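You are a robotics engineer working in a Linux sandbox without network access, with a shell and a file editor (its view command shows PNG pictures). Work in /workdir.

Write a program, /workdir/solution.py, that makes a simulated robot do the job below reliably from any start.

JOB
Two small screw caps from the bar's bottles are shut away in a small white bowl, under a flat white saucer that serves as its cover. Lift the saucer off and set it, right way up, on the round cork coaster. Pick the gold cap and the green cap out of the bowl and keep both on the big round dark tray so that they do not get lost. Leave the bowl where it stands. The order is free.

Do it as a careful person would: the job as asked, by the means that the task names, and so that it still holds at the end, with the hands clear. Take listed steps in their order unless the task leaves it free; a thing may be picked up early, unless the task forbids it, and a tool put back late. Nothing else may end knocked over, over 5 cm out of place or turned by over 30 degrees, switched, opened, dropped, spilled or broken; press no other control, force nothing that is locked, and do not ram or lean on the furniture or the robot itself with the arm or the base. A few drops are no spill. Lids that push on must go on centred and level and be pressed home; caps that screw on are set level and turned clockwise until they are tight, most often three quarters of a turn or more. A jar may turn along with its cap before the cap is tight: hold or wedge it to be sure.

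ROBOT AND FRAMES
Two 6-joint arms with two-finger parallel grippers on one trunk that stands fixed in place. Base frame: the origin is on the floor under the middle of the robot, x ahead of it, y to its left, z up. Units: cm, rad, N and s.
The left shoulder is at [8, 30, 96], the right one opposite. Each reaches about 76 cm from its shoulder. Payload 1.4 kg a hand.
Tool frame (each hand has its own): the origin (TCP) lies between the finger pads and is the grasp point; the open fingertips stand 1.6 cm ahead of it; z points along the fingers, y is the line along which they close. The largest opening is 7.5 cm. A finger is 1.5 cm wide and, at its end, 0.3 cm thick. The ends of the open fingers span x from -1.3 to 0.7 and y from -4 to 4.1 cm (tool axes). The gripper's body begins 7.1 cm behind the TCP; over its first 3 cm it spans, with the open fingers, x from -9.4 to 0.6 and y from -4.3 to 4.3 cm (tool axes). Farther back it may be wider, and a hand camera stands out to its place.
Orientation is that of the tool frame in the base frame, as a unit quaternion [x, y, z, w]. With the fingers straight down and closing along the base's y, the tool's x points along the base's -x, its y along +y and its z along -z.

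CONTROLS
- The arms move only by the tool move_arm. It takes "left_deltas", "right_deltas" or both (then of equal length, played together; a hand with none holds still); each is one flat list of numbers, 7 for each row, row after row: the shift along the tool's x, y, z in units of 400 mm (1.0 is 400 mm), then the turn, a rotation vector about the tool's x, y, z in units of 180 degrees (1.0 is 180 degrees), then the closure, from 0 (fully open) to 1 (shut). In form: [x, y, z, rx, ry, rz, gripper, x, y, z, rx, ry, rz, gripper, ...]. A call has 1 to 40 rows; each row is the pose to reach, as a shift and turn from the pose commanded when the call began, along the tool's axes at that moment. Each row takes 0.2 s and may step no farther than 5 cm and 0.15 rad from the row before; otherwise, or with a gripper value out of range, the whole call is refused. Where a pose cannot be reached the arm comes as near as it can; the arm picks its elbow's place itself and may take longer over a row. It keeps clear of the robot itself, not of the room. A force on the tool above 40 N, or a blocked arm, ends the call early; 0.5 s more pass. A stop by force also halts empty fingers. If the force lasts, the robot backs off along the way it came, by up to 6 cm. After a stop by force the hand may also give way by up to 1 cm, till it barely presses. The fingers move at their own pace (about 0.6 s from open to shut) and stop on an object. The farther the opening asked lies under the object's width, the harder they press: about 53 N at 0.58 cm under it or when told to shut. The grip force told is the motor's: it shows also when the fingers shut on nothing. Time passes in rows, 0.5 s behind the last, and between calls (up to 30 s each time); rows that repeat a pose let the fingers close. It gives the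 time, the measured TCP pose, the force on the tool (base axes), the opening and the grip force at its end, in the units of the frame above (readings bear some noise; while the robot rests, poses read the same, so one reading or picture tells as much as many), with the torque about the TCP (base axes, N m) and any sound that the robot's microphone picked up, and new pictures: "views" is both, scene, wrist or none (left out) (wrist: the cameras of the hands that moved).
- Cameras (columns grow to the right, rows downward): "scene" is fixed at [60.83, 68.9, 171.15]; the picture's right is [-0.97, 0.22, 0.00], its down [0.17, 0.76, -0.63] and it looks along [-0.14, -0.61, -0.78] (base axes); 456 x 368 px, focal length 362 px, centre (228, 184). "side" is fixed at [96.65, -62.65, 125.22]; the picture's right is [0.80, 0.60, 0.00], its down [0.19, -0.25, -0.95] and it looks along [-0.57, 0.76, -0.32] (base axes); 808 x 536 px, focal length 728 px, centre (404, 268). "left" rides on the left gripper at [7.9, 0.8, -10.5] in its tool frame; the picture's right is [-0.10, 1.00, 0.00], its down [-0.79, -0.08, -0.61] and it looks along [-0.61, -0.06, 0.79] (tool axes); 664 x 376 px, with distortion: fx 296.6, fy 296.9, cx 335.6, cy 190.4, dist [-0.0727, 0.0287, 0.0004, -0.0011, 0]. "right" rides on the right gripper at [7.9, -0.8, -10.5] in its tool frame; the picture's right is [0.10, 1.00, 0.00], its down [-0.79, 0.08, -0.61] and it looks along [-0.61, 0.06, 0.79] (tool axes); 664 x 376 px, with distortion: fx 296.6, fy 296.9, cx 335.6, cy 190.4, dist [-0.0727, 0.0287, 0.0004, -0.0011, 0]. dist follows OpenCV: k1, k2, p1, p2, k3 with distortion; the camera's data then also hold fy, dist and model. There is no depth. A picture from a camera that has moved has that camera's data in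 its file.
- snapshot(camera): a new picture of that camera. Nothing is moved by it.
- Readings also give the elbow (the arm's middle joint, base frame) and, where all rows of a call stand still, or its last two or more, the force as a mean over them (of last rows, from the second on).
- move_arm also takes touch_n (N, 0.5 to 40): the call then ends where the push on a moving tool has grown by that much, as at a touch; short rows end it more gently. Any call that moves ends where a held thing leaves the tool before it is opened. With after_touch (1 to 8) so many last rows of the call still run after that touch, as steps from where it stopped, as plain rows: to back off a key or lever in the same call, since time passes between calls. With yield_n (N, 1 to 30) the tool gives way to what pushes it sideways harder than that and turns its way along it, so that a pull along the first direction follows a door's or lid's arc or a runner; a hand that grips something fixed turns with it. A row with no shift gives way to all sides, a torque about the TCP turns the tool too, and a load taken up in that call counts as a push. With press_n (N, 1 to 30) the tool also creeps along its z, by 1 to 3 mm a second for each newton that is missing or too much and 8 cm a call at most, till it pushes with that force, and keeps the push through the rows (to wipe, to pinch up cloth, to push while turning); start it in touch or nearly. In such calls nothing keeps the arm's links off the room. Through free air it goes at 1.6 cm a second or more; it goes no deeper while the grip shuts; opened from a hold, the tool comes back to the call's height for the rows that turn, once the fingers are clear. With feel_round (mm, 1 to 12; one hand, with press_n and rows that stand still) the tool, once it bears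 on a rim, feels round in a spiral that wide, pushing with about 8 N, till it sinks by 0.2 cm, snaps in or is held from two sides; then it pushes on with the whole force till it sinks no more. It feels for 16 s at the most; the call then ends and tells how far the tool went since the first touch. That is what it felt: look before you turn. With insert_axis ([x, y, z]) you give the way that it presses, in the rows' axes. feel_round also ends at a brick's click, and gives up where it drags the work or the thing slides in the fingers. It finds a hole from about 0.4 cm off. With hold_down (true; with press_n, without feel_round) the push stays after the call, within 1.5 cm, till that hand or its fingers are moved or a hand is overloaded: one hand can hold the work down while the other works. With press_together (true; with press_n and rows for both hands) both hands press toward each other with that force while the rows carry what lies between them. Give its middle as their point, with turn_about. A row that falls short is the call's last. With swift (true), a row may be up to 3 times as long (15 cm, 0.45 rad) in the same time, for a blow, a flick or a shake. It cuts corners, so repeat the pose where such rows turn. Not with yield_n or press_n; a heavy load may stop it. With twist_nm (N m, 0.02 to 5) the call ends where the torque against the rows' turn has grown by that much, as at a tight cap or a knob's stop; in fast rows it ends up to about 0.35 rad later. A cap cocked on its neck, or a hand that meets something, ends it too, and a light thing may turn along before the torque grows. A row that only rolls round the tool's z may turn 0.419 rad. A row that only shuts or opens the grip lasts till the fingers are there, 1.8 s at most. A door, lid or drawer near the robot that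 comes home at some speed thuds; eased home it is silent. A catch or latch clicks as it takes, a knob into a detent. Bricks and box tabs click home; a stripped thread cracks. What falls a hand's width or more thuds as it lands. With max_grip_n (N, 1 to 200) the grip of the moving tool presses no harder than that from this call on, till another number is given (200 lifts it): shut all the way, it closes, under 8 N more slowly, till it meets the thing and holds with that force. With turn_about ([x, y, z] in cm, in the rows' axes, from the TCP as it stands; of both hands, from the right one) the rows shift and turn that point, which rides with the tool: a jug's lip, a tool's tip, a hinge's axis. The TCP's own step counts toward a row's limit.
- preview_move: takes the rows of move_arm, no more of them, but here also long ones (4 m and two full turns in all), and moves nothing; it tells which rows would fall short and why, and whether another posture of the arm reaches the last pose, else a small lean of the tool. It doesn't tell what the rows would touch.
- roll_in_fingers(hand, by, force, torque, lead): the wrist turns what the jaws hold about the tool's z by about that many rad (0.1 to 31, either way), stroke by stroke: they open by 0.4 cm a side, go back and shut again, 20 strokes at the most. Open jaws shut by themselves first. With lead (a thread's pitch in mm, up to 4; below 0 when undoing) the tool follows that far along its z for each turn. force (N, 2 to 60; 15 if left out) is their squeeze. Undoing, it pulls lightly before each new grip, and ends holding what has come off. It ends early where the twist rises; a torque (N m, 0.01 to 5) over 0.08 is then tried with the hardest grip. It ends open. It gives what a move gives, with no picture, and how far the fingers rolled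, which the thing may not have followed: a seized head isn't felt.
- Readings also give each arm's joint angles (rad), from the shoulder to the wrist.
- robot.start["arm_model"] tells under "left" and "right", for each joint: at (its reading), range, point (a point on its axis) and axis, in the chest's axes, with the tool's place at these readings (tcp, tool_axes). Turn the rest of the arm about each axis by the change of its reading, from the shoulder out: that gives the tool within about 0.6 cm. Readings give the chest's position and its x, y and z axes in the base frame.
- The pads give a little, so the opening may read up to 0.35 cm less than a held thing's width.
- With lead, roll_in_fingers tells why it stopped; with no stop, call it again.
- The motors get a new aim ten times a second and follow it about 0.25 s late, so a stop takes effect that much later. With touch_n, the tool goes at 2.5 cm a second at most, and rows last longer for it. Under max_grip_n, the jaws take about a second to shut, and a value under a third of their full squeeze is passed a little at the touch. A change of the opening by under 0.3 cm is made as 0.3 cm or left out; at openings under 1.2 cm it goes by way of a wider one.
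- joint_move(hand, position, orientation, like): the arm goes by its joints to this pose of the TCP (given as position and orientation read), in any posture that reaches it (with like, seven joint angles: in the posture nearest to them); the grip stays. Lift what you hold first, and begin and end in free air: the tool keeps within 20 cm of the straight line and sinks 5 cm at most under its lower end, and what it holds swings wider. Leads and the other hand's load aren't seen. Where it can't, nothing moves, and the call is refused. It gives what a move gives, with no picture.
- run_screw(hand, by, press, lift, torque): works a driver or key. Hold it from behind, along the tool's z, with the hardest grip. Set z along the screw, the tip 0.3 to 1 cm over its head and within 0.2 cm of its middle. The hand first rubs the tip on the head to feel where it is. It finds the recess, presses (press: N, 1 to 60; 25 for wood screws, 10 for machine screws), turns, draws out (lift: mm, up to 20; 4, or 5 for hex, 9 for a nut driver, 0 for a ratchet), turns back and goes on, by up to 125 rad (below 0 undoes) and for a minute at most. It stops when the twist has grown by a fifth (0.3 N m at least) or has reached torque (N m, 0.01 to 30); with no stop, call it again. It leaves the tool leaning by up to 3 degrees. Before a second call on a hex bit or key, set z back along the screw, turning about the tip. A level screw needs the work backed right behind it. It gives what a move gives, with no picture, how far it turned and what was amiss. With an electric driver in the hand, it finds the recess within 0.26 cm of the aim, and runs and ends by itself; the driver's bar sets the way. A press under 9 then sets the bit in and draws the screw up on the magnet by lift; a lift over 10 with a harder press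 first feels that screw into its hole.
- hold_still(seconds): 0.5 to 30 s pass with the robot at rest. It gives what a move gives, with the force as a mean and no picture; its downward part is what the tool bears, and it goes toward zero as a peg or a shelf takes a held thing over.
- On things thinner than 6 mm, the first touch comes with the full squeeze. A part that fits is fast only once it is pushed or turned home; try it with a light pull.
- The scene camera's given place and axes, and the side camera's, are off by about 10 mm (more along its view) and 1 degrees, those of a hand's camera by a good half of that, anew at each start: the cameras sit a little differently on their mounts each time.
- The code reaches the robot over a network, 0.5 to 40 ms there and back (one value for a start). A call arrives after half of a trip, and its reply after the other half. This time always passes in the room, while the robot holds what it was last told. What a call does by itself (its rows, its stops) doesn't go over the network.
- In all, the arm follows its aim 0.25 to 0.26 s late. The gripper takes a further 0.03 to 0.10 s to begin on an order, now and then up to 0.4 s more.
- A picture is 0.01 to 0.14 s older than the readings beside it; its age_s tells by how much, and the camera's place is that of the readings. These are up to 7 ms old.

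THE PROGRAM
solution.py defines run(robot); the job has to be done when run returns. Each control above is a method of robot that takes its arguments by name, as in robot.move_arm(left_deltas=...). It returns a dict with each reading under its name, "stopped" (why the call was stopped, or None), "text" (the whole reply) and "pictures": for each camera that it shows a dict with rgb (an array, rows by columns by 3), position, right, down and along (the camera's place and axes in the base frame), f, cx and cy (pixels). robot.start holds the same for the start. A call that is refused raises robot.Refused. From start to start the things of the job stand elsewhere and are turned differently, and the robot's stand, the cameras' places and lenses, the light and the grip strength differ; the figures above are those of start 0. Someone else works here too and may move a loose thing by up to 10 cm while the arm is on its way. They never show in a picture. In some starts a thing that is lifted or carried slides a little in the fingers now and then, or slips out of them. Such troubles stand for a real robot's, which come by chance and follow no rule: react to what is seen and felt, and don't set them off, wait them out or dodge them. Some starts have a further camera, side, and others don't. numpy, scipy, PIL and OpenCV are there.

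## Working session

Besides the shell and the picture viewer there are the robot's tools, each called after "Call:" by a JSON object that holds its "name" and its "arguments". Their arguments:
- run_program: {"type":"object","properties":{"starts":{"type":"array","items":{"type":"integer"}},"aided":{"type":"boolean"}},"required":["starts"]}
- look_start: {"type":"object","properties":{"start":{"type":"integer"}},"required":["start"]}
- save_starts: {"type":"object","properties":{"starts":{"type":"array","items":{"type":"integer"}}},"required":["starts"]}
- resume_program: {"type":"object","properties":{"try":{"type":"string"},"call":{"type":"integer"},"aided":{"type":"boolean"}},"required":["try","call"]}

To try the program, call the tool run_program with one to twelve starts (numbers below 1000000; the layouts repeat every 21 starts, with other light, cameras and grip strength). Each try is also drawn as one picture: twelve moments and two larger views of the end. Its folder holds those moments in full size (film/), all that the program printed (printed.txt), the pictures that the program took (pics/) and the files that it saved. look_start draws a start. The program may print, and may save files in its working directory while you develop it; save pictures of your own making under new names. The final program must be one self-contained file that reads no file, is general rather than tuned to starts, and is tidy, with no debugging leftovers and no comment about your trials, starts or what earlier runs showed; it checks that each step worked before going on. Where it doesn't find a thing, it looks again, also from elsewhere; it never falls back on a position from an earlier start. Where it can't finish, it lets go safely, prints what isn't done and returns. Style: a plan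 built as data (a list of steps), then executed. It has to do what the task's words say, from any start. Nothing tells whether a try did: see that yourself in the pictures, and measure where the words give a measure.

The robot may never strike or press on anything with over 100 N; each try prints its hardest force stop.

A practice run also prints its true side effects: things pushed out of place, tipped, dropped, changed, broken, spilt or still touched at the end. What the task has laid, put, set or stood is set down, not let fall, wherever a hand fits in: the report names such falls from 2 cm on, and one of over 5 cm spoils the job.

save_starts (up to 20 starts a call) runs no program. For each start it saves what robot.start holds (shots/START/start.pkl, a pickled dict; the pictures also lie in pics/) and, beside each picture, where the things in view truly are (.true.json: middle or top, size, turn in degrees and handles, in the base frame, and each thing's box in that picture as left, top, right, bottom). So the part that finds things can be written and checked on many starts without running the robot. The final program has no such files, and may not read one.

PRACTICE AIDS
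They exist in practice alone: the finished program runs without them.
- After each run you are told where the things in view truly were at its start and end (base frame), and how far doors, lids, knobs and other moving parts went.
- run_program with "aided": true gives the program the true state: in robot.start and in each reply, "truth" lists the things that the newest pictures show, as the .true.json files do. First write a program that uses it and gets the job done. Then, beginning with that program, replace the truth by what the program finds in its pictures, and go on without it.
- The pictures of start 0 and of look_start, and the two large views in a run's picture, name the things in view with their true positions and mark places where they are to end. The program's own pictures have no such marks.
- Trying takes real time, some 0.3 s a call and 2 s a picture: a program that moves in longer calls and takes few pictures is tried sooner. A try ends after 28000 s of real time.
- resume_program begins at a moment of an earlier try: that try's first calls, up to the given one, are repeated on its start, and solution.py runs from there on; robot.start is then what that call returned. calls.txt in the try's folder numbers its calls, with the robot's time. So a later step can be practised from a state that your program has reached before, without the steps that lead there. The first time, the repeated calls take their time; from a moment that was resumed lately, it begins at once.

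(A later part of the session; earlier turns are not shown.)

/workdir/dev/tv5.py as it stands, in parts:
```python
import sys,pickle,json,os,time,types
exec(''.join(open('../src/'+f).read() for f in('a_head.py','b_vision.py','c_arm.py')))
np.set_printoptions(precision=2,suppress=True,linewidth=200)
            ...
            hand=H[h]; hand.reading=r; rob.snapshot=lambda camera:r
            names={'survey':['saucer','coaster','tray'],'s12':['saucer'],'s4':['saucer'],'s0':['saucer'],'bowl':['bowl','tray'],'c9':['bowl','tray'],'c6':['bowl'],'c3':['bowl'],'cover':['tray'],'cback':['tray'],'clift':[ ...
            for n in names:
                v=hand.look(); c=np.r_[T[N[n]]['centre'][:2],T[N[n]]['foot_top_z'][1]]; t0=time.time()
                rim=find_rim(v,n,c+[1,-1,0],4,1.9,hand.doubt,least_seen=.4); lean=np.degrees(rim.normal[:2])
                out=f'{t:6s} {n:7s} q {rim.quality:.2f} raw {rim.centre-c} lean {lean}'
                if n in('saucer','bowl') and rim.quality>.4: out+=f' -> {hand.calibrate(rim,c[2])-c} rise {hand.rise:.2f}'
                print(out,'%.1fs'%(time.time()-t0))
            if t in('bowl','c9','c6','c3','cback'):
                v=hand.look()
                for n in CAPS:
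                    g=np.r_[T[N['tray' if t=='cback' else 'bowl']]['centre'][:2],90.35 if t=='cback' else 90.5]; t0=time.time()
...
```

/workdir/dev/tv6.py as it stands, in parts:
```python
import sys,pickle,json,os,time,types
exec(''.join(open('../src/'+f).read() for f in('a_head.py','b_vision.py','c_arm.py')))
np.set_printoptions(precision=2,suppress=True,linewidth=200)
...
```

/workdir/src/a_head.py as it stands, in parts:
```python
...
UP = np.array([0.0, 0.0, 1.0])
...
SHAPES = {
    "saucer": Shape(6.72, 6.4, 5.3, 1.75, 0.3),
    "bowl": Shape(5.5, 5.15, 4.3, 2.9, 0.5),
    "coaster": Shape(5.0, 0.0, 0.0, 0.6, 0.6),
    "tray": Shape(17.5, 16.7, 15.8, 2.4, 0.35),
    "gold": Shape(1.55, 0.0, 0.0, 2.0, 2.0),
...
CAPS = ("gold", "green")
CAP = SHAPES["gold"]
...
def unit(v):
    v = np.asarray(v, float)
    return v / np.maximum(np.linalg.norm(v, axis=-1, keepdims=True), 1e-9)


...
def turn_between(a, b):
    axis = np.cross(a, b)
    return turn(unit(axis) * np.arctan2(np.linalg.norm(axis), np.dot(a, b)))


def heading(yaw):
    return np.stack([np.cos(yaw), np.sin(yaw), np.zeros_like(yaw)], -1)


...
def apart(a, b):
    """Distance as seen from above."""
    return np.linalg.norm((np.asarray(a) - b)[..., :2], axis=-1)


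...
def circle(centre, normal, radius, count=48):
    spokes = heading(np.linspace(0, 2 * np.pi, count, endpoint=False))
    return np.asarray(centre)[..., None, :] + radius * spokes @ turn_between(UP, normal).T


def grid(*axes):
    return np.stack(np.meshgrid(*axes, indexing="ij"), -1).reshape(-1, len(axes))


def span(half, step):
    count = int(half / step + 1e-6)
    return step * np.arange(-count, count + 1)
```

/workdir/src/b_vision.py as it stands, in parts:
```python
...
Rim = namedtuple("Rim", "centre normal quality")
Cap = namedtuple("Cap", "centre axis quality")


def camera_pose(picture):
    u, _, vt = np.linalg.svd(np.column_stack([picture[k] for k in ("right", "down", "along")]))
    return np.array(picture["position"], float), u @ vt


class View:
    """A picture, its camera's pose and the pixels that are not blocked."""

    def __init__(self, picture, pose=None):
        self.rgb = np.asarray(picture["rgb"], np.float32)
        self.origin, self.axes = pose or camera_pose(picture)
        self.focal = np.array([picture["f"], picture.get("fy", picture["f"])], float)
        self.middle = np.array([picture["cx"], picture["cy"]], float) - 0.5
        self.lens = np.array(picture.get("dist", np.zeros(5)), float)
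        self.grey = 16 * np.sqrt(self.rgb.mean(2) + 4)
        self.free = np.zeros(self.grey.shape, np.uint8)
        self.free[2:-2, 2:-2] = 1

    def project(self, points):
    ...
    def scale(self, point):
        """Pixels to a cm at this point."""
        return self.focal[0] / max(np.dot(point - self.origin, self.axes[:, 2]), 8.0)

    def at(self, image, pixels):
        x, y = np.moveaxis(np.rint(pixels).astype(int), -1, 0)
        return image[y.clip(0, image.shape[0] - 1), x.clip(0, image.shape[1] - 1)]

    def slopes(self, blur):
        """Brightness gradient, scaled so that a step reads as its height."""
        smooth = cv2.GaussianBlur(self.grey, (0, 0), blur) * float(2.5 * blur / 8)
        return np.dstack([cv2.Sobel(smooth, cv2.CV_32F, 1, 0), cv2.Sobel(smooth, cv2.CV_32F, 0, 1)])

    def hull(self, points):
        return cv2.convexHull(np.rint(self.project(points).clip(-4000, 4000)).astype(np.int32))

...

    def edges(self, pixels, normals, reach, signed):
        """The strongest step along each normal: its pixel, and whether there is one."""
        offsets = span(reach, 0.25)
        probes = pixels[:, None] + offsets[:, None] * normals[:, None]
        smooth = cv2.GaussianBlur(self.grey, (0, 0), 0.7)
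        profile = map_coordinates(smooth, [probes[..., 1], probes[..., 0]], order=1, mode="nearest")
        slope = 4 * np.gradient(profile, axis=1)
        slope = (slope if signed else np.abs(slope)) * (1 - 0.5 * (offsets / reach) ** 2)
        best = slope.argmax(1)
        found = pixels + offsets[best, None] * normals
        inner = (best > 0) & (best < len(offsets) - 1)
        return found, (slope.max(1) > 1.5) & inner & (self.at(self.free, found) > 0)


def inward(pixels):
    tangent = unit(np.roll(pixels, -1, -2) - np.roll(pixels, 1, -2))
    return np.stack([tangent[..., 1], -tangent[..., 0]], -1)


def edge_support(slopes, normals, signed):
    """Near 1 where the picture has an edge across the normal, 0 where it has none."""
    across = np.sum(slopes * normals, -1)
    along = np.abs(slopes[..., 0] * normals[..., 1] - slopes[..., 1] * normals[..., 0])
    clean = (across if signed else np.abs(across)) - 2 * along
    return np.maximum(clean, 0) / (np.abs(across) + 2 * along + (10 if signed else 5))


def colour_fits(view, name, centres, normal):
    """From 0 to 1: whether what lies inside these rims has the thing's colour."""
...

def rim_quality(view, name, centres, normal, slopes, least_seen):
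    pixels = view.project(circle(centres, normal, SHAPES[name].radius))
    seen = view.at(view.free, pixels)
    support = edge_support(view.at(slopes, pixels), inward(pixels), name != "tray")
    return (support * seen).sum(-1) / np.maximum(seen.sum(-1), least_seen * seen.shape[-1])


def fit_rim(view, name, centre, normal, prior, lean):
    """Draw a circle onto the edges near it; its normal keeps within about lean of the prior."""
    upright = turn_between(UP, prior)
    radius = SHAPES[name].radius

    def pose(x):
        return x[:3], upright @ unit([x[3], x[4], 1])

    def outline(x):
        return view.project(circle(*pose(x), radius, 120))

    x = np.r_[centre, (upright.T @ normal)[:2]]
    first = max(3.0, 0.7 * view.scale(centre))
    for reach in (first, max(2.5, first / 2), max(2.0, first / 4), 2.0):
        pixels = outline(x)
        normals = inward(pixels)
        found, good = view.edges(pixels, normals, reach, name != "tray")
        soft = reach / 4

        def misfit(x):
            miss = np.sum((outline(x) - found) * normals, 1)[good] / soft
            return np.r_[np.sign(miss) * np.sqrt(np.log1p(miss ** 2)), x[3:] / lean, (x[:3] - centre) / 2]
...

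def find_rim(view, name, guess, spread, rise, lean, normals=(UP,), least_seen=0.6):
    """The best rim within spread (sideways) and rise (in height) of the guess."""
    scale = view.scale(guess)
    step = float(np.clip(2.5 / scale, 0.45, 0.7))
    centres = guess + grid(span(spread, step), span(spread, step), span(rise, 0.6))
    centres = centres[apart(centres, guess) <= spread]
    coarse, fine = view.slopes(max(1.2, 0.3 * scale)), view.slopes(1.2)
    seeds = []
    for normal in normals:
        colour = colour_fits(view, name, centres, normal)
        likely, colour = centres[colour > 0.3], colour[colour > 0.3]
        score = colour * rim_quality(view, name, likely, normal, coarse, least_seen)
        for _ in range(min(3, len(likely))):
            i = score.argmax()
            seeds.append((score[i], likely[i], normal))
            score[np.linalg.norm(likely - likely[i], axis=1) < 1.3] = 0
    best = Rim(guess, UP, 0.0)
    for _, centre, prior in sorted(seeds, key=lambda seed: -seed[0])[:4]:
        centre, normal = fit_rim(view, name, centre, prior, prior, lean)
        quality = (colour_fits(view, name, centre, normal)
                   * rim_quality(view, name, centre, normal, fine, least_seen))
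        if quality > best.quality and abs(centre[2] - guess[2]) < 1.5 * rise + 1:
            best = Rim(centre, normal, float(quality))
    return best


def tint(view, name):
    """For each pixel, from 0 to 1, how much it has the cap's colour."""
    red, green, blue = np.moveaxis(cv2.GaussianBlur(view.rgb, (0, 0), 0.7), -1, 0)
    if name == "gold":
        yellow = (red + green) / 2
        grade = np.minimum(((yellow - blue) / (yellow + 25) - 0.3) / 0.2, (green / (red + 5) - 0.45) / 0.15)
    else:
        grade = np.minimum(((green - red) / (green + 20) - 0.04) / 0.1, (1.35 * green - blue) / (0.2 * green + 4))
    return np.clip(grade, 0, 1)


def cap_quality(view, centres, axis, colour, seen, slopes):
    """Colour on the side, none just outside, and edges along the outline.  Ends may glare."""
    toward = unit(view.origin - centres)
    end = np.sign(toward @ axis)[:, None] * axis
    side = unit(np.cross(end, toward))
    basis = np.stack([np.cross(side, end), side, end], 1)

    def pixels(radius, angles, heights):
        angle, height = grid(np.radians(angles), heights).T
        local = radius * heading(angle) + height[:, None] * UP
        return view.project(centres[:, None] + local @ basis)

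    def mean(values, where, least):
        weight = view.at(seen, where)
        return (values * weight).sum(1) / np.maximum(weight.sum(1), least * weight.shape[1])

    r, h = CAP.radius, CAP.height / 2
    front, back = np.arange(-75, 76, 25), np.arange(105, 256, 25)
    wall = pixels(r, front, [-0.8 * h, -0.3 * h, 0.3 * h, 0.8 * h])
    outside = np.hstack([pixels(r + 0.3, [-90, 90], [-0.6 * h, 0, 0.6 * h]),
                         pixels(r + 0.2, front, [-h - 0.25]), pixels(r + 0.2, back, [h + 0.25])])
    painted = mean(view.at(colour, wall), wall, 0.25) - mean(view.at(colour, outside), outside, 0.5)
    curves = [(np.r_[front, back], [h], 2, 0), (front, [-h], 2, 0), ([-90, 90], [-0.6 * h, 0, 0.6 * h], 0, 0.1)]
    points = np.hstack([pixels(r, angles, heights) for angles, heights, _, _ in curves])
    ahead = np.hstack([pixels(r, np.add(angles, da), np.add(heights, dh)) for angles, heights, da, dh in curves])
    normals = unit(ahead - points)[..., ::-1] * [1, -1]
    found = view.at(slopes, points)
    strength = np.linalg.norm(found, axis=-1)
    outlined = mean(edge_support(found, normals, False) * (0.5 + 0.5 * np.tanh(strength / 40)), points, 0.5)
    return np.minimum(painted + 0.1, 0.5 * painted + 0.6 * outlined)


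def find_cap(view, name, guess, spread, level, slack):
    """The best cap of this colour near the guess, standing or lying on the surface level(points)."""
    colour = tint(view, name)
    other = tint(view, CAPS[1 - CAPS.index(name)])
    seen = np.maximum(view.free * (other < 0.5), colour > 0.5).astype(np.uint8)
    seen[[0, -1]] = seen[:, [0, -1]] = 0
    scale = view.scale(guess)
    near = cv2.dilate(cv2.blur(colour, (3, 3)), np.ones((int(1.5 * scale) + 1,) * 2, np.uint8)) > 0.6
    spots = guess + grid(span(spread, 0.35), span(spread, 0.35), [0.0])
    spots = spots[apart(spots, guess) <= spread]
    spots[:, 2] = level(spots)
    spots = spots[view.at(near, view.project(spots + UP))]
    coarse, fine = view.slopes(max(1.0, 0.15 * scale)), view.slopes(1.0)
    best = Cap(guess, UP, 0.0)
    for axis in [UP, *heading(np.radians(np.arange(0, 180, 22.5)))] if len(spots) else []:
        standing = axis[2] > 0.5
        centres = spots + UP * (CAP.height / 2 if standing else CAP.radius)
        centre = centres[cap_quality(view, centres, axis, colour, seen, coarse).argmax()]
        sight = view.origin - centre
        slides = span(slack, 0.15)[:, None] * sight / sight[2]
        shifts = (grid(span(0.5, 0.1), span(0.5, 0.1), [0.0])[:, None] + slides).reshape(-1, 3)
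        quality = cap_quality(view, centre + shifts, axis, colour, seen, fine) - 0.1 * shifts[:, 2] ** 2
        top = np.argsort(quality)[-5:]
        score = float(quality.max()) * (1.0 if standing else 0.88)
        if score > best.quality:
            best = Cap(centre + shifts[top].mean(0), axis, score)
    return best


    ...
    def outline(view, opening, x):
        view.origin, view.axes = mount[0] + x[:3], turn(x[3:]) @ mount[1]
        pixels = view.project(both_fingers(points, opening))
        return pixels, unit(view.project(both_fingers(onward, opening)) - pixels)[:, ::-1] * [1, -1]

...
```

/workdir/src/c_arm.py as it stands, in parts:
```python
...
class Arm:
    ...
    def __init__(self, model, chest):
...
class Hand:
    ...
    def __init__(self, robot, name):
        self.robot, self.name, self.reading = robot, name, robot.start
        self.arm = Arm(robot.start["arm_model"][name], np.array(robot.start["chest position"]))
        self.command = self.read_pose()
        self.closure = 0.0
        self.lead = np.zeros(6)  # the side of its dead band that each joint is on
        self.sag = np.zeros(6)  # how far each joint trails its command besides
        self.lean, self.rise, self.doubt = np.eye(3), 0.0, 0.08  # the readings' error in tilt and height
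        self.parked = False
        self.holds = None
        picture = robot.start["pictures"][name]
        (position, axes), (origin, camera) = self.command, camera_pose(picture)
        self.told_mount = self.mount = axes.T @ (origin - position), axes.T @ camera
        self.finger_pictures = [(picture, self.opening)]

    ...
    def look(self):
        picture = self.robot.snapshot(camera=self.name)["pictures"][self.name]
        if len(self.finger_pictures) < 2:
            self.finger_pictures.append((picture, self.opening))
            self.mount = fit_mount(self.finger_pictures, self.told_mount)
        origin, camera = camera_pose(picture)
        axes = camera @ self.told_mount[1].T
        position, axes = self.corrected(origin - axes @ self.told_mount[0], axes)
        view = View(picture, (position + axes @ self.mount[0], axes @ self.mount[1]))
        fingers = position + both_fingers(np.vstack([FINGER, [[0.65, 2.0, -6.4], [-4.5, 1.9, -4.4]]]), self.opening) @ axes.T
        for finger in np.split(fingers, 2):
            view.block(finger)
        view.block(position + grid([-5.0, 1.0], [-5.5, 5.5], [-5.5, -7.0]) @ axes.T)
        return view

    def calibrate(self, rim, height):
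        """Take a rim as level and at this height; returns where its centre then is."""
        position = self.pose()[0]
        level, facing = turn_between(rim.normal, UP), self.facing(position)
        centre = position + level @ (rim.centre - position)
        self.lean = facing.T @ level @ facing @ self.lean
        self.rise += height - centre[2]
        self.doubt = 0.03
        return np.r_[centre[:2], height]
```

View /tmp/a.png

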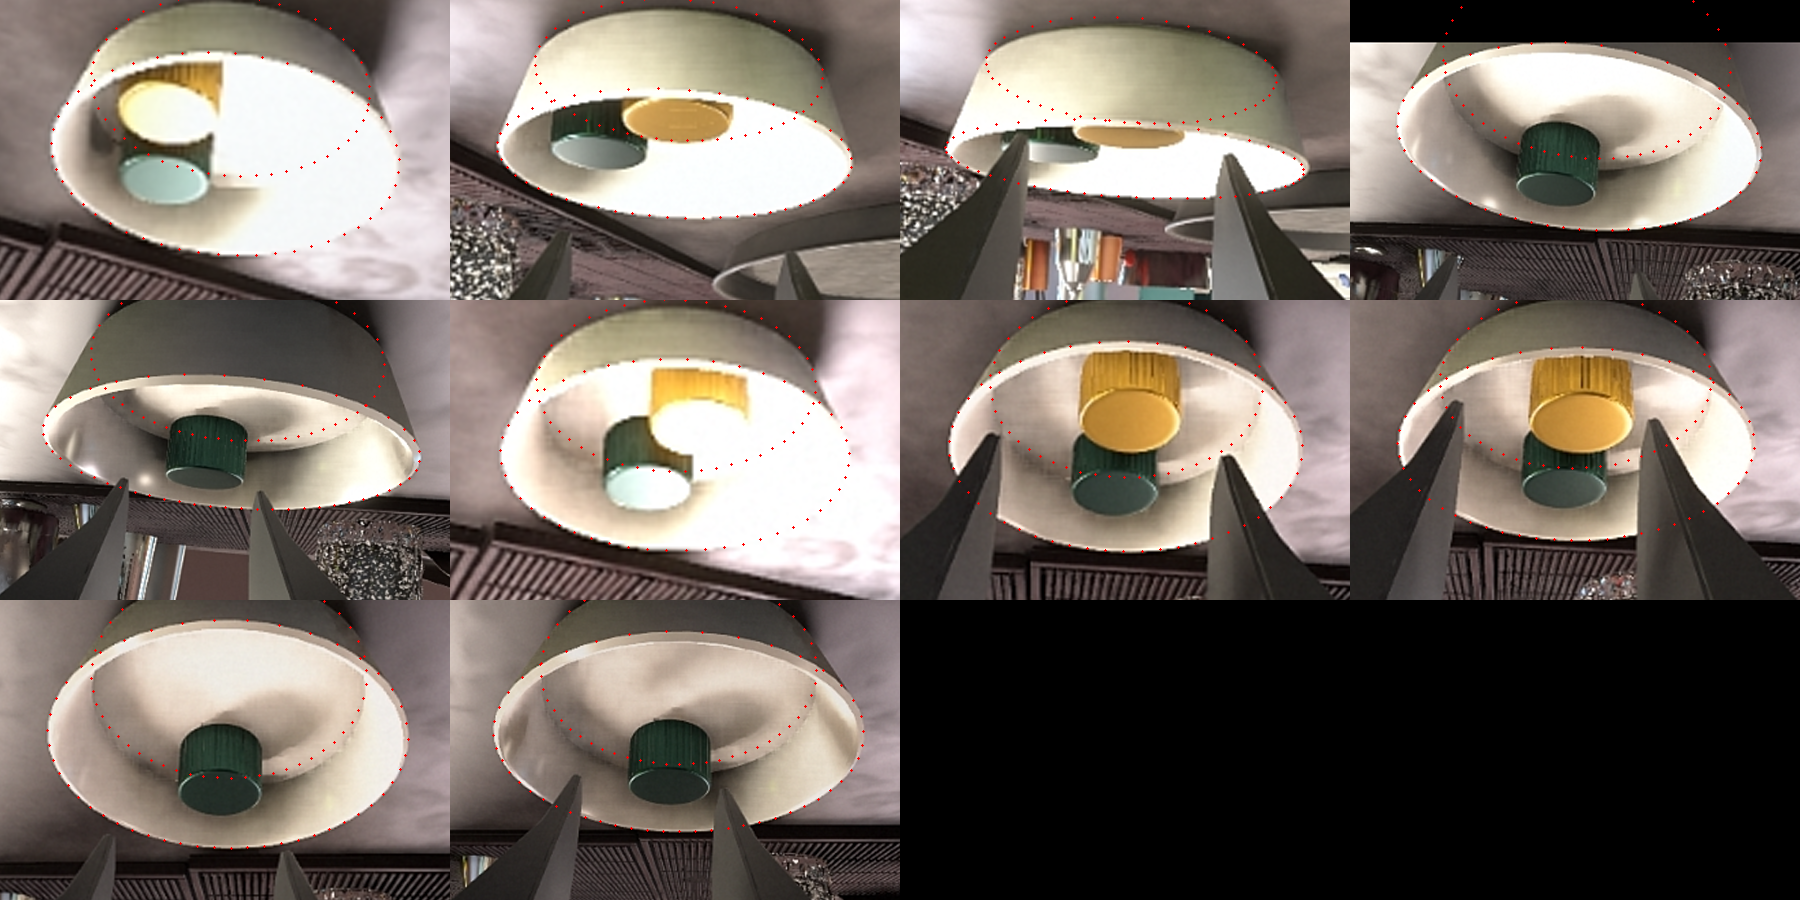

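```bash
cd /workdir/src && python3 - <<'EOF'
s=open('b_vision.py').read()
a=s.index('def inward(pixels):'); b=s.index('def edge_support')
s=s[:a]+'''def outline(view, name, centres, normal, count):
    """Pixels of a thing's rim, floor and foot, the normals that point inward, and what is in sight."""
    shape, parts = SHAPES[name], []
    for radius, depth in ((shape.radius, 0.0), *LOWER_EDGES.get(name, ())):
        points = circle(centres - depth * normal, normal, radius, count)
        pixels = view.project(points)
        tangent = unit(np.roll(pixels, -1, -2) - np.roll(pixels, 1, -2))
        seen = view.at(view.free, pixels) > 0
        if depth:
            sight = view.origin - points
            crossing = points + sight * depth / np.maximum(sight @ normal, 0.1)[..., None]
            off = np.linalg.norm(crossing - centres[..., None, :], axis=-1)
            seen &= off > shape.radius + 0.3 if depth == shape.height else off < shape.mouth - 0.3
        parts.append((pixels, tangent[..., ::-1] * [1, -1], seen[..., None]))
    pixels, normals, seen = (np.concatenate(part, -2) for part in zip(*parts))
    return pixels, normals, seen[..., 0]


'''+s[b:]
a=s.index('def rim_quality'); b=s.index('def find_rim')
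s=s[:a]+'''def rim_quality(view, name, centres, normal, slopes, least_seen):
    pixels, normals, seen = outline(view, name, centres, normal, 48)
    support = edge_support(view.at(slopes, pixels), normals, name != "tray")
    return (support * seen).sum(-1) / np.maximum(seen.sum(-1), least_seen * 48)


def fit_rim(view, name, centre, prior, lean):
    """Draw the outline onto the edges near it; its normal keeps within about lean of the prior."""
    upright = turn_between(UP, prior)

    def pose(x):
        return x[:3], upright @ unit([x[3], x[4], 1])

    x = np.r_[centre, 0, 0]
    first = max(3.0, 0.6 * view.scale(centre))
    for reach in (first, max(2.5, first / 2), max(2.0, first / 4), 2.0):
        pixels, normals, seen = outline(view, name, *pose(x), 120)
        found, good = view.edges(pixels, normals, reach, name != "tray")

        def misfit(x):
            miss = np.sum((outline(view, name, *pose(x), 120)[0] - found) * normals, 1)[good & seen] * 4 / reach
            return np.r_[np.sign(miss) * np.sqrt(np.log1p(miss ** 2)), x[3:] / lean, (x[:3] - centre) / 2]

        x = least_squares(misfit, x, x_scale=[1, 1, 1, 0.1, 0.1], max_nfev=15).x
    return pose(x)


'''+s[b:]
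s=s.replace("fit_rim(view, name, centre, prior, prior, lean)","fit_rim(view, name, centre, prior, lean)")
s=s.replace('''    def edges(self,''','''    def block_wall(self, name, rim):
        """Leave out the near wall of an open vessel, which hides part of its inside."""
        shape = SHAPES[name]
        wall = np.zeros_like(self.free)
        foot = circle(rim - shape.height * UP, UP, shape.bed)
        cv2.fillConvexPoly(wall, self.hull(np.vstack([circle(rim, UP, shape.radius), foot])), 1)
        cv2.fillConvexPoly(wall, self.hull(circle(rim, UP, shape.mouth - 0.1)), 0)
        self.free[wall > 0] = 0

    def edges(self,''')
s=s.replace('''Cap = namedtuple("Cap", "centre axis quality")
''','''Cap = namedtuple("Cap", "centre axis quality")

# Round edges under the rim that help to tell it, as (radius, depth).
LOWER_EDGES = {"bowl": ((4.45, 2.9),), "tray": ((15.8, 2.05), (16.3, 2.4))}
''')
open('b_vision.py','w').write(s)
EOF
cd ../dev; cat > tv7.py <<'EOF'
import sys,pickle,json,os,time
exec(open('../src/a_head.py').read()+open('../src/b_vision.py').read())
np.set_printoptions(precision=2,suppress=True,linewidth=200)
rs=np.arange(14.5,18.3,.1); acc={}
zs=[0,1.7,1.9,2.05,2.2,2.4]
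for s in (1,2,7,8,11,12,14,16,17,20,22,23):
    d=pickle.load(open(f'../shots/{s}/start.pkl','rb')); T={}
    for t in json.load(open(f'../shots/{s}/pics/000_scene.true.json'))['things']: T[t['name']]=t
    for c in('side','scene'):
        v=View(d['pictures'][c]); g=np.r_[T['round tray']['centre'][:2],92.4]
        r=find_rim(v,'tray',g,4,1.9,.02); print(s,c,'%.2f'%r.quality,r.centre-g,end=' | ' if c=='side' else '\n')
        sm=v.grey
        for key,dz,sel in(('rim far',0,-1),('rim near',0,1),('rim side',0,0),('floor far',2.05,-1),('floor side',2.05,0),('base near',2.4,1)):
            row=[]
            for rad in rs:
                P=circle(r.centre-dz*r.normal,r.normal,rad,96); u=v.project(P); cs=unit((P-r.centre)*[1,1,0])@unit((v.origin-r.centre)*[1,1,0]); m=(abs(cs-sel)<.25)&(v.at(v.free,u)>0)
                row.append(map_coordinates(sm,[u[m,1],u[m,0]],order=1).mean() if m.any() else np.nan)
            acc.setdefault(key,[]).append(row)
print('r         ',' '.join('%4.1f'%x for x in rs[::1]))
for k,a in acc.items(): print(f'{k:10s}',' '.join('%4.0f'%x for x in np.nanmean(a,0)))
EOF
python3 tv7.py
```

```text
1 side 0.55 [-0.3   0.88  0.04] | 1 scene 0.45 [ 1.86  1.42 -0.25]
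2 side 0.49 [ 0.17  1.27 -0.2 ] | 2 scene 0.57 [ 0.02  0.47 -1.85]
7 side 0.53 [-0.38 -0.21 -0.67] | 7 scene 0.45 [ 1.49 -1.27  2.11]
8 side 0.49 [-1.35  0.22 -0.92] | 8 scene 0.55 [ 0.84 -1.75 -0.02]
11 side 0.46 [-2.55  0.17  0.26] | 11 scene 0.53 [-1.74 -0.82 -1.66]
12 side 0.52 [-1.29  0.14  0.16] | 12 scene 0.50 [-1.58 -0.62 -2.18]
14 side 0.47 [-1.49 -0.48  0.31] | 14 scene 0.49 [-0.97  2.05 -1.82]
16 side 0.46 [-0.16 -0.04  0.03] | 16 scene 0.43 [-1.7   1.99 -1.57]
17 side 0.46 [-0.03  0.41  0.09] | 17 scene 0.48 [-0.22 -0.22  1.03]
20 side 0.49 [-0.47  0.74  0.91] | 20 scene 0.47 [ 0.36  1.73 -1.55]
22 side 0.57 [-1.85 -1.89 -1.21] | 22 scene 0.42 [-1.68  1.18 -0.91]
23 side 0.50 [-1.8   0.99 -2.19] | 23 scene 0.56 [-0.55 -0.76 -1.07]
r          14.5 14.6 14.7 14.8 14.9 15.0 15.1 15.2 15.3 15.4 15.5 15.6 15.7 15.8 15.9 16.0 16.1 16.2 16.3 16.4 16.5 16.6 16.7 16.8 16.9 17.0 17.1 17.2 17.3 17.4 17.5 17.6 17.7 17.8 17.9 18.0 18.1 18.2 18.3
rim far     144  143  143  143  142  141  141  140  140  141  141  141  141  141  142  142  142  142  141  140  139  138  138  140  142  145  147  148  148  147  145  142  138  136  136  136  136  136  136
rim near    158  158  158  157  157  157  157  156  156  155  154  154  153  151  150  149  148  147  145  144  143  141  140  139  138  137  140  147  153  151  137  121  113  110  106  103  102  103  104
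rim side    142  140  139  138  136  135  133  132  130  128  126  124  122  120  119  118  117  116  116  116  117  118  120  123  126  129  131  135  142  147  150  149  148  148  147  145  144  144  144
floor far   152  151  151  150  150  149  148  148  147  146  145  142  139  136  136  138  141  143  144  143  141  139  137  137  137  137  137  137  137  137  137  137  138  138  139  139  140  141  143
floor side  153  152  150  149  147  146  144  143  142  141  141  140  137  133  130  127  126  125  123  122  120  119  119  119  120  121  123  125  128  130  132  134  136  138  141  143  144  145  145
base near   135  132  130  128  127  125  122  120  117  115  114  113  111  110  109  110  111  114  116  118  119  119  117  116  115  115  114  114  115  115  116  117  118  120  121  121  122  121  121
```

```bash
cd /workdir/dev; sed -i 's/"tray": ((15.8, 2.05), (16.3, 2.4))/"tray": ((15.7, 2.05),)/' ../src/b_vision.py; python3 - <<'EOF'
s=open('tv5.py').read()
s=s.replace("out+=f' -> {hand.calibrate(rim,c[2])-c} rise {hand.rise:.2f}'","cc=hand.calibrate(rim,c[2]); out+=f' -> {cc-c} rise {hand.rise:.2f}'")
s=s.replace("                for n in CAPS:","                if t!='cback': v.block_wall('bowl',cc)\n                for n in CAPS:")
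s=s.replace("                    tr=[np","                    if cap.quality==0: continue\n                    tr=[np")
s=s.replace("'s12':['saucer'],'s4':['saucer'],'s0':['saucer'],","")
open('tv5.py','w').write(s)
EOF
python3 tv5.py 004_start6 004_start9
```

```text
== 004_start6
survey saucer  q 0.69 raw [ 0.94 -0.73  0.74] lean [-2.18 -0.06] -> [ 0.34 -0.74  0.  ] rise 0.13 0.2s
survey coaster q 0.68 raw [ 0.16 -0.77  0.08] lean [-0.18  0.1 ] 0.2s
survey tray    q 0.57 raw [ 2.35  1.3  -1.47] lean [ 0.01 -0.47] 0.6s
bowl   bowl    q 0.46 raw [-0.13 -0.17  0.59] lean [-0.4   0.07] -> [-0.22 -0.15  0.  ] rise -0.38 0.4s
bowl   tray    q 0.58 raw [ 2.08  1.35 -1.15] lean [-0.9  -0.24] 0.5s
          gold   q 0.55 err [-0.18 -0.06  0.  ] axis [0. 0. 1.] 0.0s
          green  q 0.33 err [-1.6  -0.57  0.55] axis [0.92 0.38 0.  ] 0.1s
c9     bowl    q 0.45 raw [-0.1  -0.21 -0.24] lean [0.77 0.02] -> [ 0.01 -0.21  0.  ] rise -0.21 0.5s
c9     tray    q 0.52 raw [ 0.84  1.48 -0.59] lean [ 0.37 -0.22] 0.5s
          gold   q 0.41 err [-0.87 -1.34  0.55] axis [-0.92  0.38  0.  ] 0.1s
          green  q 0.39 err [-0.02 -0.14  0.  ] axis [0. 0. 1.] 0.1s
c6     bowl    q 0.45 raw [-0.1   0.12  0.09] lean [-0.03 -0.11] -> [-0.1   0.11  0.  ] rise -0.28 0.5s
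          gold   q 0.38 err [0.91 2.08 0.  ] axis [0. 0. 1.] 0.1s
          green  q 0.37 err [-0.02  0.38  0.  ] axis [0. 0. 1.] 0.1s
c3     bowl    q 0.29 raw [-0.09  0.53  0.11] lean [-0.17  0.75] 0.5s
          green  q 0.32 err [0.43 0.83 0.  ] axis [0. 0. 1.] 0.0s
clift  tray    q 0.49 raw [1.4  1.17 0.  ] lean [-0.12 -0.21] 0.4s
cover  tray    q 0.54 raw [-0.05  0.89  0.91] lean [-0.16 -0.98] 0.6s
cback  tray    q 0.51 raw [0.18 0.65 0.92] lean [-0.27 -0.94] 0.6s
          gold   q 0.68 err [1.09 1.95 0.07] axis [0. 0. 1.] 0.1s
c9     bowl    q 0.73 raw [-0.18  0.35  0.57] lean [-1.13 -0.37] -> [-0.36  0.29  0.  ] rise -0.77 0.3s
c9     tray    q 0.21 raw [ 1.1   0.84 -0.3 ] lean [0.12 1.57] 0.5s
          green  q 0.60 err [-0.16  0.09  0.  ] axis [0. 0. 1.] 0.0s
c6     bowl    q 0.68 raw [-0.16  0.36  0.01] lean [-0.15  0.06] -> [-0.18  0.37  0.  ] rise -0.78 0.4s
          green  q 0.61 err [-0.03  0.21  0.  ] axis [0. 0. 1.] 0.1s
c3     bowl    q 0.49 raw [-0.19  0.59 -0.03] lean [0.02 0.  ] -> [-0.19  0.59  0.  ] rise -0.75 0.4s
          green  q 0.64 err [-0.01  0.44  0.  ] axis [0. 0. 1.] 0.1s
clift  tray    q 0.09 raw [ 1.62 -4.92  2.49] lean [-1.89 -2.97] 0.5s
cover  tray    q 0.55 raw [ 0.52  1.21 -0.08] lean [ 1.  -0.8] 0.5s
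cback  tray    q 0.52 raw [ 0.4   0.84 -0.16] lean [-0.01 -0.17] 0.5s
          gold   q 0.64 err [ 0.32  1.34 -0.26] axis [0. 0. 1.] 0.1s
          green  q 0.73 err [ 0.3   1.05 -0.23] axis [0. 0. 1.] 0.1s
== 004_start9
survey saucer  q 0.70 raw [ 0.63 -0.41  0.71] lean [-4.22  3.02] -> [-0.46  0.36  0.  ] rise -0.51 0.2s
survey coaster q 0.56 raw [ 0.57  0.3  -0.13] lean [-0.3  -0.38] 0.2s
survey tray    q 0.60 raw [-0.08  2.2  -1.71] lean [-0.49 -1.35] 0.5s
bowl   bowl    q 0.42 raw [ 1.08  1.02 -0.56] lean [-2.4 -0.1] -> [0.59 1.   0.  ] rise 0.65 0.5s
bowl   tray    q 0.63 raw [0.29 1.87 0.3 ] lean [ 1.11 -0.66] 0.5s
          gold   q 0.51 err [0.53 1.4  0.  ] axis [0. 0. 1.] 0.1s
          green  q 0.36 err [0.59 1.44 0.  ] axis [0. 0. 1.] 0.0s
c9     bowl    q 0.64 raw [-0.67  1.02  1.14] lean [2.35 0.19] -> [-0.33  1.04  0.  ] rise -0.85 0.3s
c9     tray    q 0.71 raw [ 1.64  2.87 -2.33] lean [-3.01 -2.01] 0.5s
          gold   q 0.55 err [-0.2   1.05  0.  ] axis [0. 0. 1.] 0.1s
          green  q 0.51 err [0.08 1.17 0.  ] axis [0. 0. 1.] 0.0s
c6     bowl    q 0.63 raw [-0.19  0.85 -0.02] lean [0.09 0.02] -> [-0.18  0.85  0.  ] rise -0.85 0.4s
          gold   q 0.56 err [-0.05  0.76  0.  ] axis [0. 0. 1.] 0.1s
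          green  q 0.51 err [0.33 0.92 0.  ] axis [0. 0. 1.] 0.0s
c3     bowl    q 0.58 raw [ 0.01  0.88 -0.06] lean [-0.38 -0.12] -> [-0.01  0.87  0.  ] rise -0.76 0.4s
          gold   q 0.61 err [0.21 0.9  0.  ] axis [0. 0. 1.] 0.1s
          green  q 0.53 err [0.11 1.03 0.  ] axis [0. 0. 1.] 0.0s
clift  tray    q 0.60 raw [ 4.16  6.   -3.53] lean [-3.66 -1.25] 0.5s
cover  tray    q 0.49 raw [-0.43  1.68  0.49] lean [-0.23 -0.77] 0.5s
cback  tray    q 0.45 raw [-0.11  2.16 -0.1 ] lean [-1.26 -0.29] 0.5s
          gold   q 0.74 err [ 0.05  1.97 -0.26] axis [0. 0. 1.] 0.1s
c9     bowl    q 0.66 raw [-0.44  0.73  0.44] lean [0.61 0.03] -> [-0.36  0.73  0.  ] rise -1.25 0.4s
c9     tray    q 0.62 raw [ 6.2   4.38 -3.71] lean [-0.28 -3.4 ] 0.5s
          green  q 0.58 err [-0.15  0.75  0.  ] axis [0. 0. 1.] 0.0s
c6     bowl    q 0.71 raw [-0.29  0.72 -0.1 ] lean [-0.03  0.06] -> [-0.29  0.72  0.  ] rise -1.16 0.4s
          green  q 0.59 err [-0.06  0.77  0.  ] axis [0. 0. 1.] 0.1s
c3     bowl    q 0.63 raw [-0.25  0.73 -0.07] lean [-0.12  0.07] -> [-0.26  0.74  0.  ] rise -1.09 0.4s
          green  q 0.59 err [-0.12  0.81  0.  ] axis [0. 0. 1.] 0.1s
clift  tray    q 0.35 raw [-0.15  1.23 -0.05] lean [-1.44 -1.55] 0.4s
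cover  tray    q 0.53 raw [0.13 1.94 0.64] lean [ 1.3  -0.33] 0.5s
cback  tray    q 0.51 raw [-0.29  1.05  0.16] lean [ 0.53 -0.07] 0.5s
          gold   q 0.71 err [-0.12  1.43 -0.29] axis [0. 0. 1.] 0.1s
          green  q 0.53 err [-0.1   1.65 -0.29] axis [0. 0. 1.] 0.1s
```

```bash
cd /workdir/src && python3 - <<'EOF'
s=open('b_vision.py').read()
a=s.index('def fit_rim'); b=s.index('def tint')
s=s[:a]+'''def fit_rim(view, name, centre, prior, height, rise, lean):
    """Draw the outline onto the edges near it.  It is expected within about lean of the
    normal prior and within about rise of the height.  Also tells how far it strays from that."""
    upright = turn_between(UP, prior)
    below = np.dot(prior, np.r_[centre[:2], height] - view.pivot)

    def pose(x):
        return x[:3], upright @ unit([x[3], x[4], 1])

    def stray(x):
        return np.r_[x[3:] / lean, (np.dot(pose(x)[1], x[:3] - view.pivot) - below) / rise]

    x = np.r_[centre, 0, 0]
    first = max(3.0, 0.6 * view.scale(centre))
    for reach in (first, max(2.5, first / 2), max(2.0, first / 4), 2.0):
        pixels, normals, seen = outline(view, name, *pose(x), 120)
        found, good = view.edges(pixels, normals, reach, name != "tray")

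        def misfit(x):
            miss = np.sum((outline(view, name, *pose(x), 120)[0] - found) * normals, 1)[good & seen] * 4 / reach
            return np.r_[np.sign(miss) * np.sqrt(np.log1p(miss ** 2)), 2 * stray(x), (x[:2] - centre[:2]) / 2]

        x = least_squares(misfit, x, x_scale=[1, 1, 1, 0.1, 0.1], max_nfev=15).x
    return (*pose(x), np.sum(stray(x) ** 2))


def find_rim(view, name, guess, spread, rise, lean, normals=(UP,), avoid=()):
    """The best rim within spread of the guess, and outside the (point, radius) pairs to avoid."""
    scale = view.scale(guess)
    step = float(np.clip(2.5 / scale, 0.45, 0.7))
    slack = 1.5 * rise + min(lean * apart(guess, view.pivot), 1.5)
    centres = guess + grid(span(spread, step), span(spread, step), span(slack, 0.6))

    def allowed(points):
        return np.all([apart(points, point) > radius for point, radius in avoid]
                      + [apart(points, guess) < spread + 0.7], 0)

    centres = centres[allowed(centres)]
    coarse, fine = view.slopes(max(1.2, 0.3 * scale)), view.slopes(1.2)
    seeds = []
    for normal in normals:
        colour = colour_fits(view, name, centres, normal)
        likely, colour = centres[colour > 0.3], colour[colour > 0.3]
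        score = colour * rim_quality(view, name, likely, normal, coarse)
        score *= 1 - 0.15 * ((likely[:, 2] - guess[2]) / slack) ** 2
        for _ in range(min(4, len(likely))):
            i = score.argmax()
            seeds.append((score[i], likely[i], normal))
            score[np.linalg.norm(likely - likely[i], axis=1) < 1.1] = 0
    best = Rim(guess, UP, 0.0)
    for _, centre, prior in sorted(seeds, key=lambda seed: -seed[0])[:4]:
        centre, normal, stray = fit_rim(view, name, centre, prior, guess[2], rise, lean)
        quality = colour_fits(view, name, centre, normal) * rim_quality(view, name, centre, normal, fine)
        quality *= np.exp(-stray / 40)
        if quality > best.quality and allowed(centre):
            best = Rim(centre, normal, float(quality))
    return best


'''+s[b:]
s=s.replace("def rim_quality(view, name, centres, normal, slopes, least_seen):","def rim_quality(view, name, centres, normal, slopes):").replace("least_seen * 48)","0.4 * seen.shape[-1])")
s=s.replace('''    def __init__(self, picture, pose=None):
        self.rgb = np.asarray(picture["rgb"], np.float32)
        self.origin, self.axes = pose or camera_pose(picture)
''','''    def __init__(self, picture, pose=None, pivot=None):
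        self.rgb = np.asarray(picture["rgb"], np.float32)
        self.origin, self.axes = pose or camera_pose(picture)
        self.pivot = self.origin if pivot is None else pivot  # the point that an error in the axes turns about
''')
a=s.index('def cap_quality'); b=s.index('def find_cap')
s=s[:a]+'''def cap_quality(view, centres, axis, colour, seen, slopes):
    """The cap must cover the colour that is around and have edges along its outline.  Its end may glare."""
    toward = unit(view.origin - centres)
    facing = toward @ axis
    end = np.sign(facing)[:, None] * axis
    side = unit(np.cross(end, toward))
    basis = np.stack([np.cross(side, end), side, end], 1)
    scale = view.scale(centres.mean(0))

    def pixels(radii, angles, heights):
        radius, angle, height = grid(radii, np.radians(angles), heights).T
        return view.project(centres[:, None] + (radius[:, None] * heading(angle) + height[:, None] * UP) @ basis)

    r, h = CAP.radius, CAP.height / 2
    wall = pixels([r], np.degrees(np.arcsin(span(0.89, 0.222))), span(0.8 * h, 0.4 * h))
    face = pixels(r * np.sqrt([1 / 6, 1 / 2, 5 / 6]), np.arange(0, 360, 30), [h])
    wall_area, face_area = 4 * r * h * np.sqrt(1 - facing ** 2), np.pi * r * r * np.abs(facing)
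    covered = wall_area * view.at(colour, wall).mean(1) + face_area * view.at(colour, face).mean(1)
    bare = wall_area * view.at((1 - colour) * seen, wall).mean(1)
    box = (int(6 * scale) | 1,) * 2
    around = view.at(cv2.boxFilter(colour, -1, box, normalize=False), view.project(centres)) / scale ** 2
    painted = np.minimum(covered - bare, around) / np.maximum(around, 1.5)

    front = np.arange(-75, 76, 25)
    curves = [(np.arange(0, 360, 20), [h], 2, 0), (front, [-h], 2, 0), ([-90, 90], span(0.7 * h, 0.35 * h), 0, 0.1)]
    points = np.hstack([pixels([r], angles, heights) for angles, heights, _, _ in curves])
    ahead = np.hstack([pixels([r], np.add(angles, da), np.add(heights, dh)) for angles, heights, da, dh in curves])
    found, weight = view.at(slopes, points), view.at(seen, points)
    support = edge_support(found, unit(ahead - points)[..., ::-1] * [1, -1], False)
    support *= 0.5 + 0.5 * np.tanh(np.linalg.norm(found, axis=-1) / 40)
    outlined = (support * weight).sum(1) / np.maximum(weight.sum(1), 0.6 * weight.shape[1])
    return np.minimum(painted + 0.1, 0.5 * painted + 0.6 * outlined)


'''+s[b:]
open('b_vision.py','w').write(s)
s=open('c_arm.py').read()
s=s.replace("axes @ self.mount[1]))","axes @ self.mount[1]), position)")
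s=s.replace('''        self.lean, self.rise, self.doubt = np.eye(3), 0.0, 0.08  # the readings' error in tilt and height
''','''        self.lean, self.rise = np.eye(3), 0.0  # the readings' error in tilt and height
        self.doubt = 1.0, 0.07  # how far the height and the tilt may still be off
''').replace("self.doubt = 0.03","self.doubt = 0.45, 0.025")
open('c_arm.py','w').write(s)
s=open('../dev/tv5.py').read()
s=s.replace("4,1.9,hand.doubt,least_seen=.4)","4,*hand.doubt)").replace("rim.quality>.4","rim.quality>.3").replace(",'%.1fs'%(time.time()-t0)","")
open('../dev/tv5.py','w').write(s)
EOF
cd ../dev; python3 tv5.py 004_start6 004_start9
```

```text
== 004_start6
survey saucer  q 0.68 raw [ 0.91 -0.74  0.76] lean [-2.12 -0.04] -> [ 0.34 -0.75  0.  ] rise 0.09
survey coaster q 0.68 raw [ 0.14 -0.75  0.08] lean [-0.15  0.09]
survey tray    q 0.55 raw [ 1.14 -0.02 -0.51] lean [ 0.94 -0.1 ]
bowl   bowl    q 0.45 raw [-0.1  -0.15  0.54] lean [-0.51 -0.01] -> [-0.2  -0.16  0.  ] rise -0.34
bowl   tray    q 0.59 raw [ 0.74 -0.02 -0.15] lean [0.41 0.1 ]
          gold   q 0.67 err [-0.16 -0.16  0.  ] axis [0. 0. 1.]
          green  q 0.35 err [-1.54 -0.61  0.55] axis [0.92 0.38 0.  ]
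c9     bowl    q 0.45 raw [-0.11 -0.22 -0.22] lean [0.82 0.07] -> [ 0.01 -0.21  0.  ] rise -0.21
c9     tray    q 0.49 raw [ 0.66  0.99 -0.53] lean [0.31 0.13]
          gold   q 0.74 err [ 0.04 -0.14  0.  ] axis [0. 0. 1.]
          green  q 0.41 err [ 2.04 -0.49  0.  ] axis [0. 0. 1.]
c6     bowl    q 0.44 raw [-0.09  0.14  0.08] lean [-0.07 -0.09] -> [-0.1   0.13  0.  ] rise -0.28
          gold   q 0.75 err [-0.08  0.25  0.  ] axis [0. 0. 1.]
          green  q 0.43 err [-1.31 -1.36  0.  ] axis [0. 0. 1.]
c3     bowl    q 0.29 raw [-0.02  0.44  0.11] lean [0.33 0.34]
          green  q 0.17 err [2.21 0.99 0.55] axis [0.71 0.71 0.  ]
clift  tray    q 0.48 raw [ 1.96 -0.43  0.23] lean [-0.17 -0.01]
cover  tray    q 0.50 raw [-0.05  0.9   0.9 ] lean [-0.11 -0.94]
cback  tray    q 0.48 raw [0.18 0.65 0.91] lean [-0.22 -0.92]
          gold   q 0.63 err [0.96 1.8  0.16] axis [0. 0. 1.]
c9     bowl    q 0.70 raw [-0.17  0.36  0.57] lean [-1.06 -0.35] -> [-0.34  0.3   0.  ] rise -0.76
c9     tray    q 0.14 raw [ 1.43  1.05 -0.19] lean [0.4  0.47]
          green  q 0.66 err [-0.13  0.11  0.  ] axis [0. 0. 1.]
c6     bowl    q 0.68 raw [-0.16  0.37  0.02] lean [-0.17  0.03] -> [-0.18  0.37  0.  ] rise -0.78
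          green  q 0.67 err [-0.01  0.19  0.  ] axis [0. 0. 1.]
c3     bowl    q 0.49 raw [-0.19  0.59 -0.03] lean [ 0.02 -0.  ] -> [-0.19  0.59  0.  ] rise -0.75
          green  q 0.66 err [0.01 0.46 0.  ] axis [0. 0. 1.]
clift  tray    q 0.00 raw [ 1. -1.  0.] lean [0. 0.]
cover  tray    q 0.49 raw [ 0.08  1.21 -0.04] lean [ 0.83 -0.57]
cback  tray    q 0.47 raw [ 0.4   0.82 -0.17] lean [-0.01 -0.1 ]
          gold   q 0.71 err [ 0.26  1.24 -0.2 ] axis [0. 0. 1.]
          green  q 0.81 err [ 0.23  0.96 -0.17] axis [0. 0. 1.]
== 004_start9
survey saucer  q 0.67 raw [ 0.63 -0.41  0.71] lean [-4.21  2.98] -> [-0.45  0.36  0.  ] rise -0.49
survey coaster q 0.56 raw [ 0.55  0.3  -0.09] lean [-0.27 -0.13]
survey tray    q 0.56 raw [-1.45  0.52 -0.3 ] lean [ 0.5 -0.2]
bowl   bowl    q 0.40 raw [-0.27  0.71  0.43] lean [-0.36 -0.6 ] -> [-0.34  0.6   0.  ] rise -0.77
bowl   tray    q 0.54 raw [-0.15  0.68 -0.45] lean [-0.12  0.43]
          gold   q 0.55 err [-0.27  0.65  0.  ] axis [0. 0. 1.]
c9     bowl    q 0.64 raw [-0.37  0.97  0.03] lean [0.25 0.54] -> [-0.33  1.04  0.  ] rise -0.85
c9     tray    q 0.55 raw [-0.83  0.85 -0.01] lean [ 0.25 -0.44]
          gold   q 0.65 err [-0.2   1.03  0.  ] axis [0. 0. 1.]
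          green  q 0.64 err [0.23 1.09 0.  ] axis [0. 0. 1.]
c6     bowl    q 0.63 raw [-0.09  0.81 -0.09] lean [-0.15  0.02] -> [-0.1   0.81  0.  ] rise -0.75
          gold   q 0.68 err [0.02 0.84 0.  ] axis [0. 0. 1.]
          green  q 0.61 err [0.26 0.92 0.  ] axis [0. 0. 1.]
c3     bowl    q 0.58 raw [-0.09  0.89  0.09] lean [ 0.18 -0.27] -> [-0.08  0.88  0.  ] rise -0.85
          gold   q 0.72 err [0.1 0.9 0. ] axis [0. 0. 1.]
          green  q 0.62 err [0.15 0.95 0.  ] axis [0. 0. 1.]
clift  tray    q 0.37 raw [ 0.34  1.72 -0.8 ] lean [-1.06 -0.01]
cover  tray    q 0.46 raw [-0.22  1.18  0.58] lean [ 0.07 -0.86]
cback  tray    q 0.51 raw [-0.43  1.74  0.2 ] lean [-0.35 -0.75]
          gold   q 0.78 err [-0.08  1.75 -0.08] axis [0. 0. 1.]
c9     bowl    q 0.65 raw [-0.39  0.71  0.38] lean [0.26 0.17] -> [-0.36  0.73  0.  ] rise -1.25
c9     tray    q 0.42 raw [ 0.75  1.58 -0.53] lean [0.13 0.03]
          green  q 0.64 err [-0.13  0.79  0.  ] axis [0. 0. 1.]
c6     bowl    q 0.71 raw [-0.29  0.72 -0.09] lean [0.01 0.06] -> [-0.29  0.72  0.  ] rise -1.16
          green  q 0.65 err [-0.08  0.81  0.  ] axis [0. 0. 1.]
c3     bowl    q 0.63 raw [-0.26  0.73 -0.07] lean [-0.13  0.08] -> [-0.26  0.74  0.  ] rise -1.09
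          green  q 0.66 err [-0.12  0.81  0.  ] axis [0. 0. 1.]
clift  tray    q 0.14 raw [ 0.51  1.78 -0.3 ] lean [-0.11  0.12]
cover  tray    q 0.51 raw [-0.1   1.7   0.56] lean [ 0.69 -0.64]
cback  tray    q 0.50 raw [-0.29  1.05  0.16] lean [ 0.53 -0.1 ]
          gold   q 0.75 err [-0.16  1.39 -0.26] axis [0. 0. 1.]
          green  q 0.62 err [-0.1   1.67 -0.29] axis [0. 0. 1.]
```

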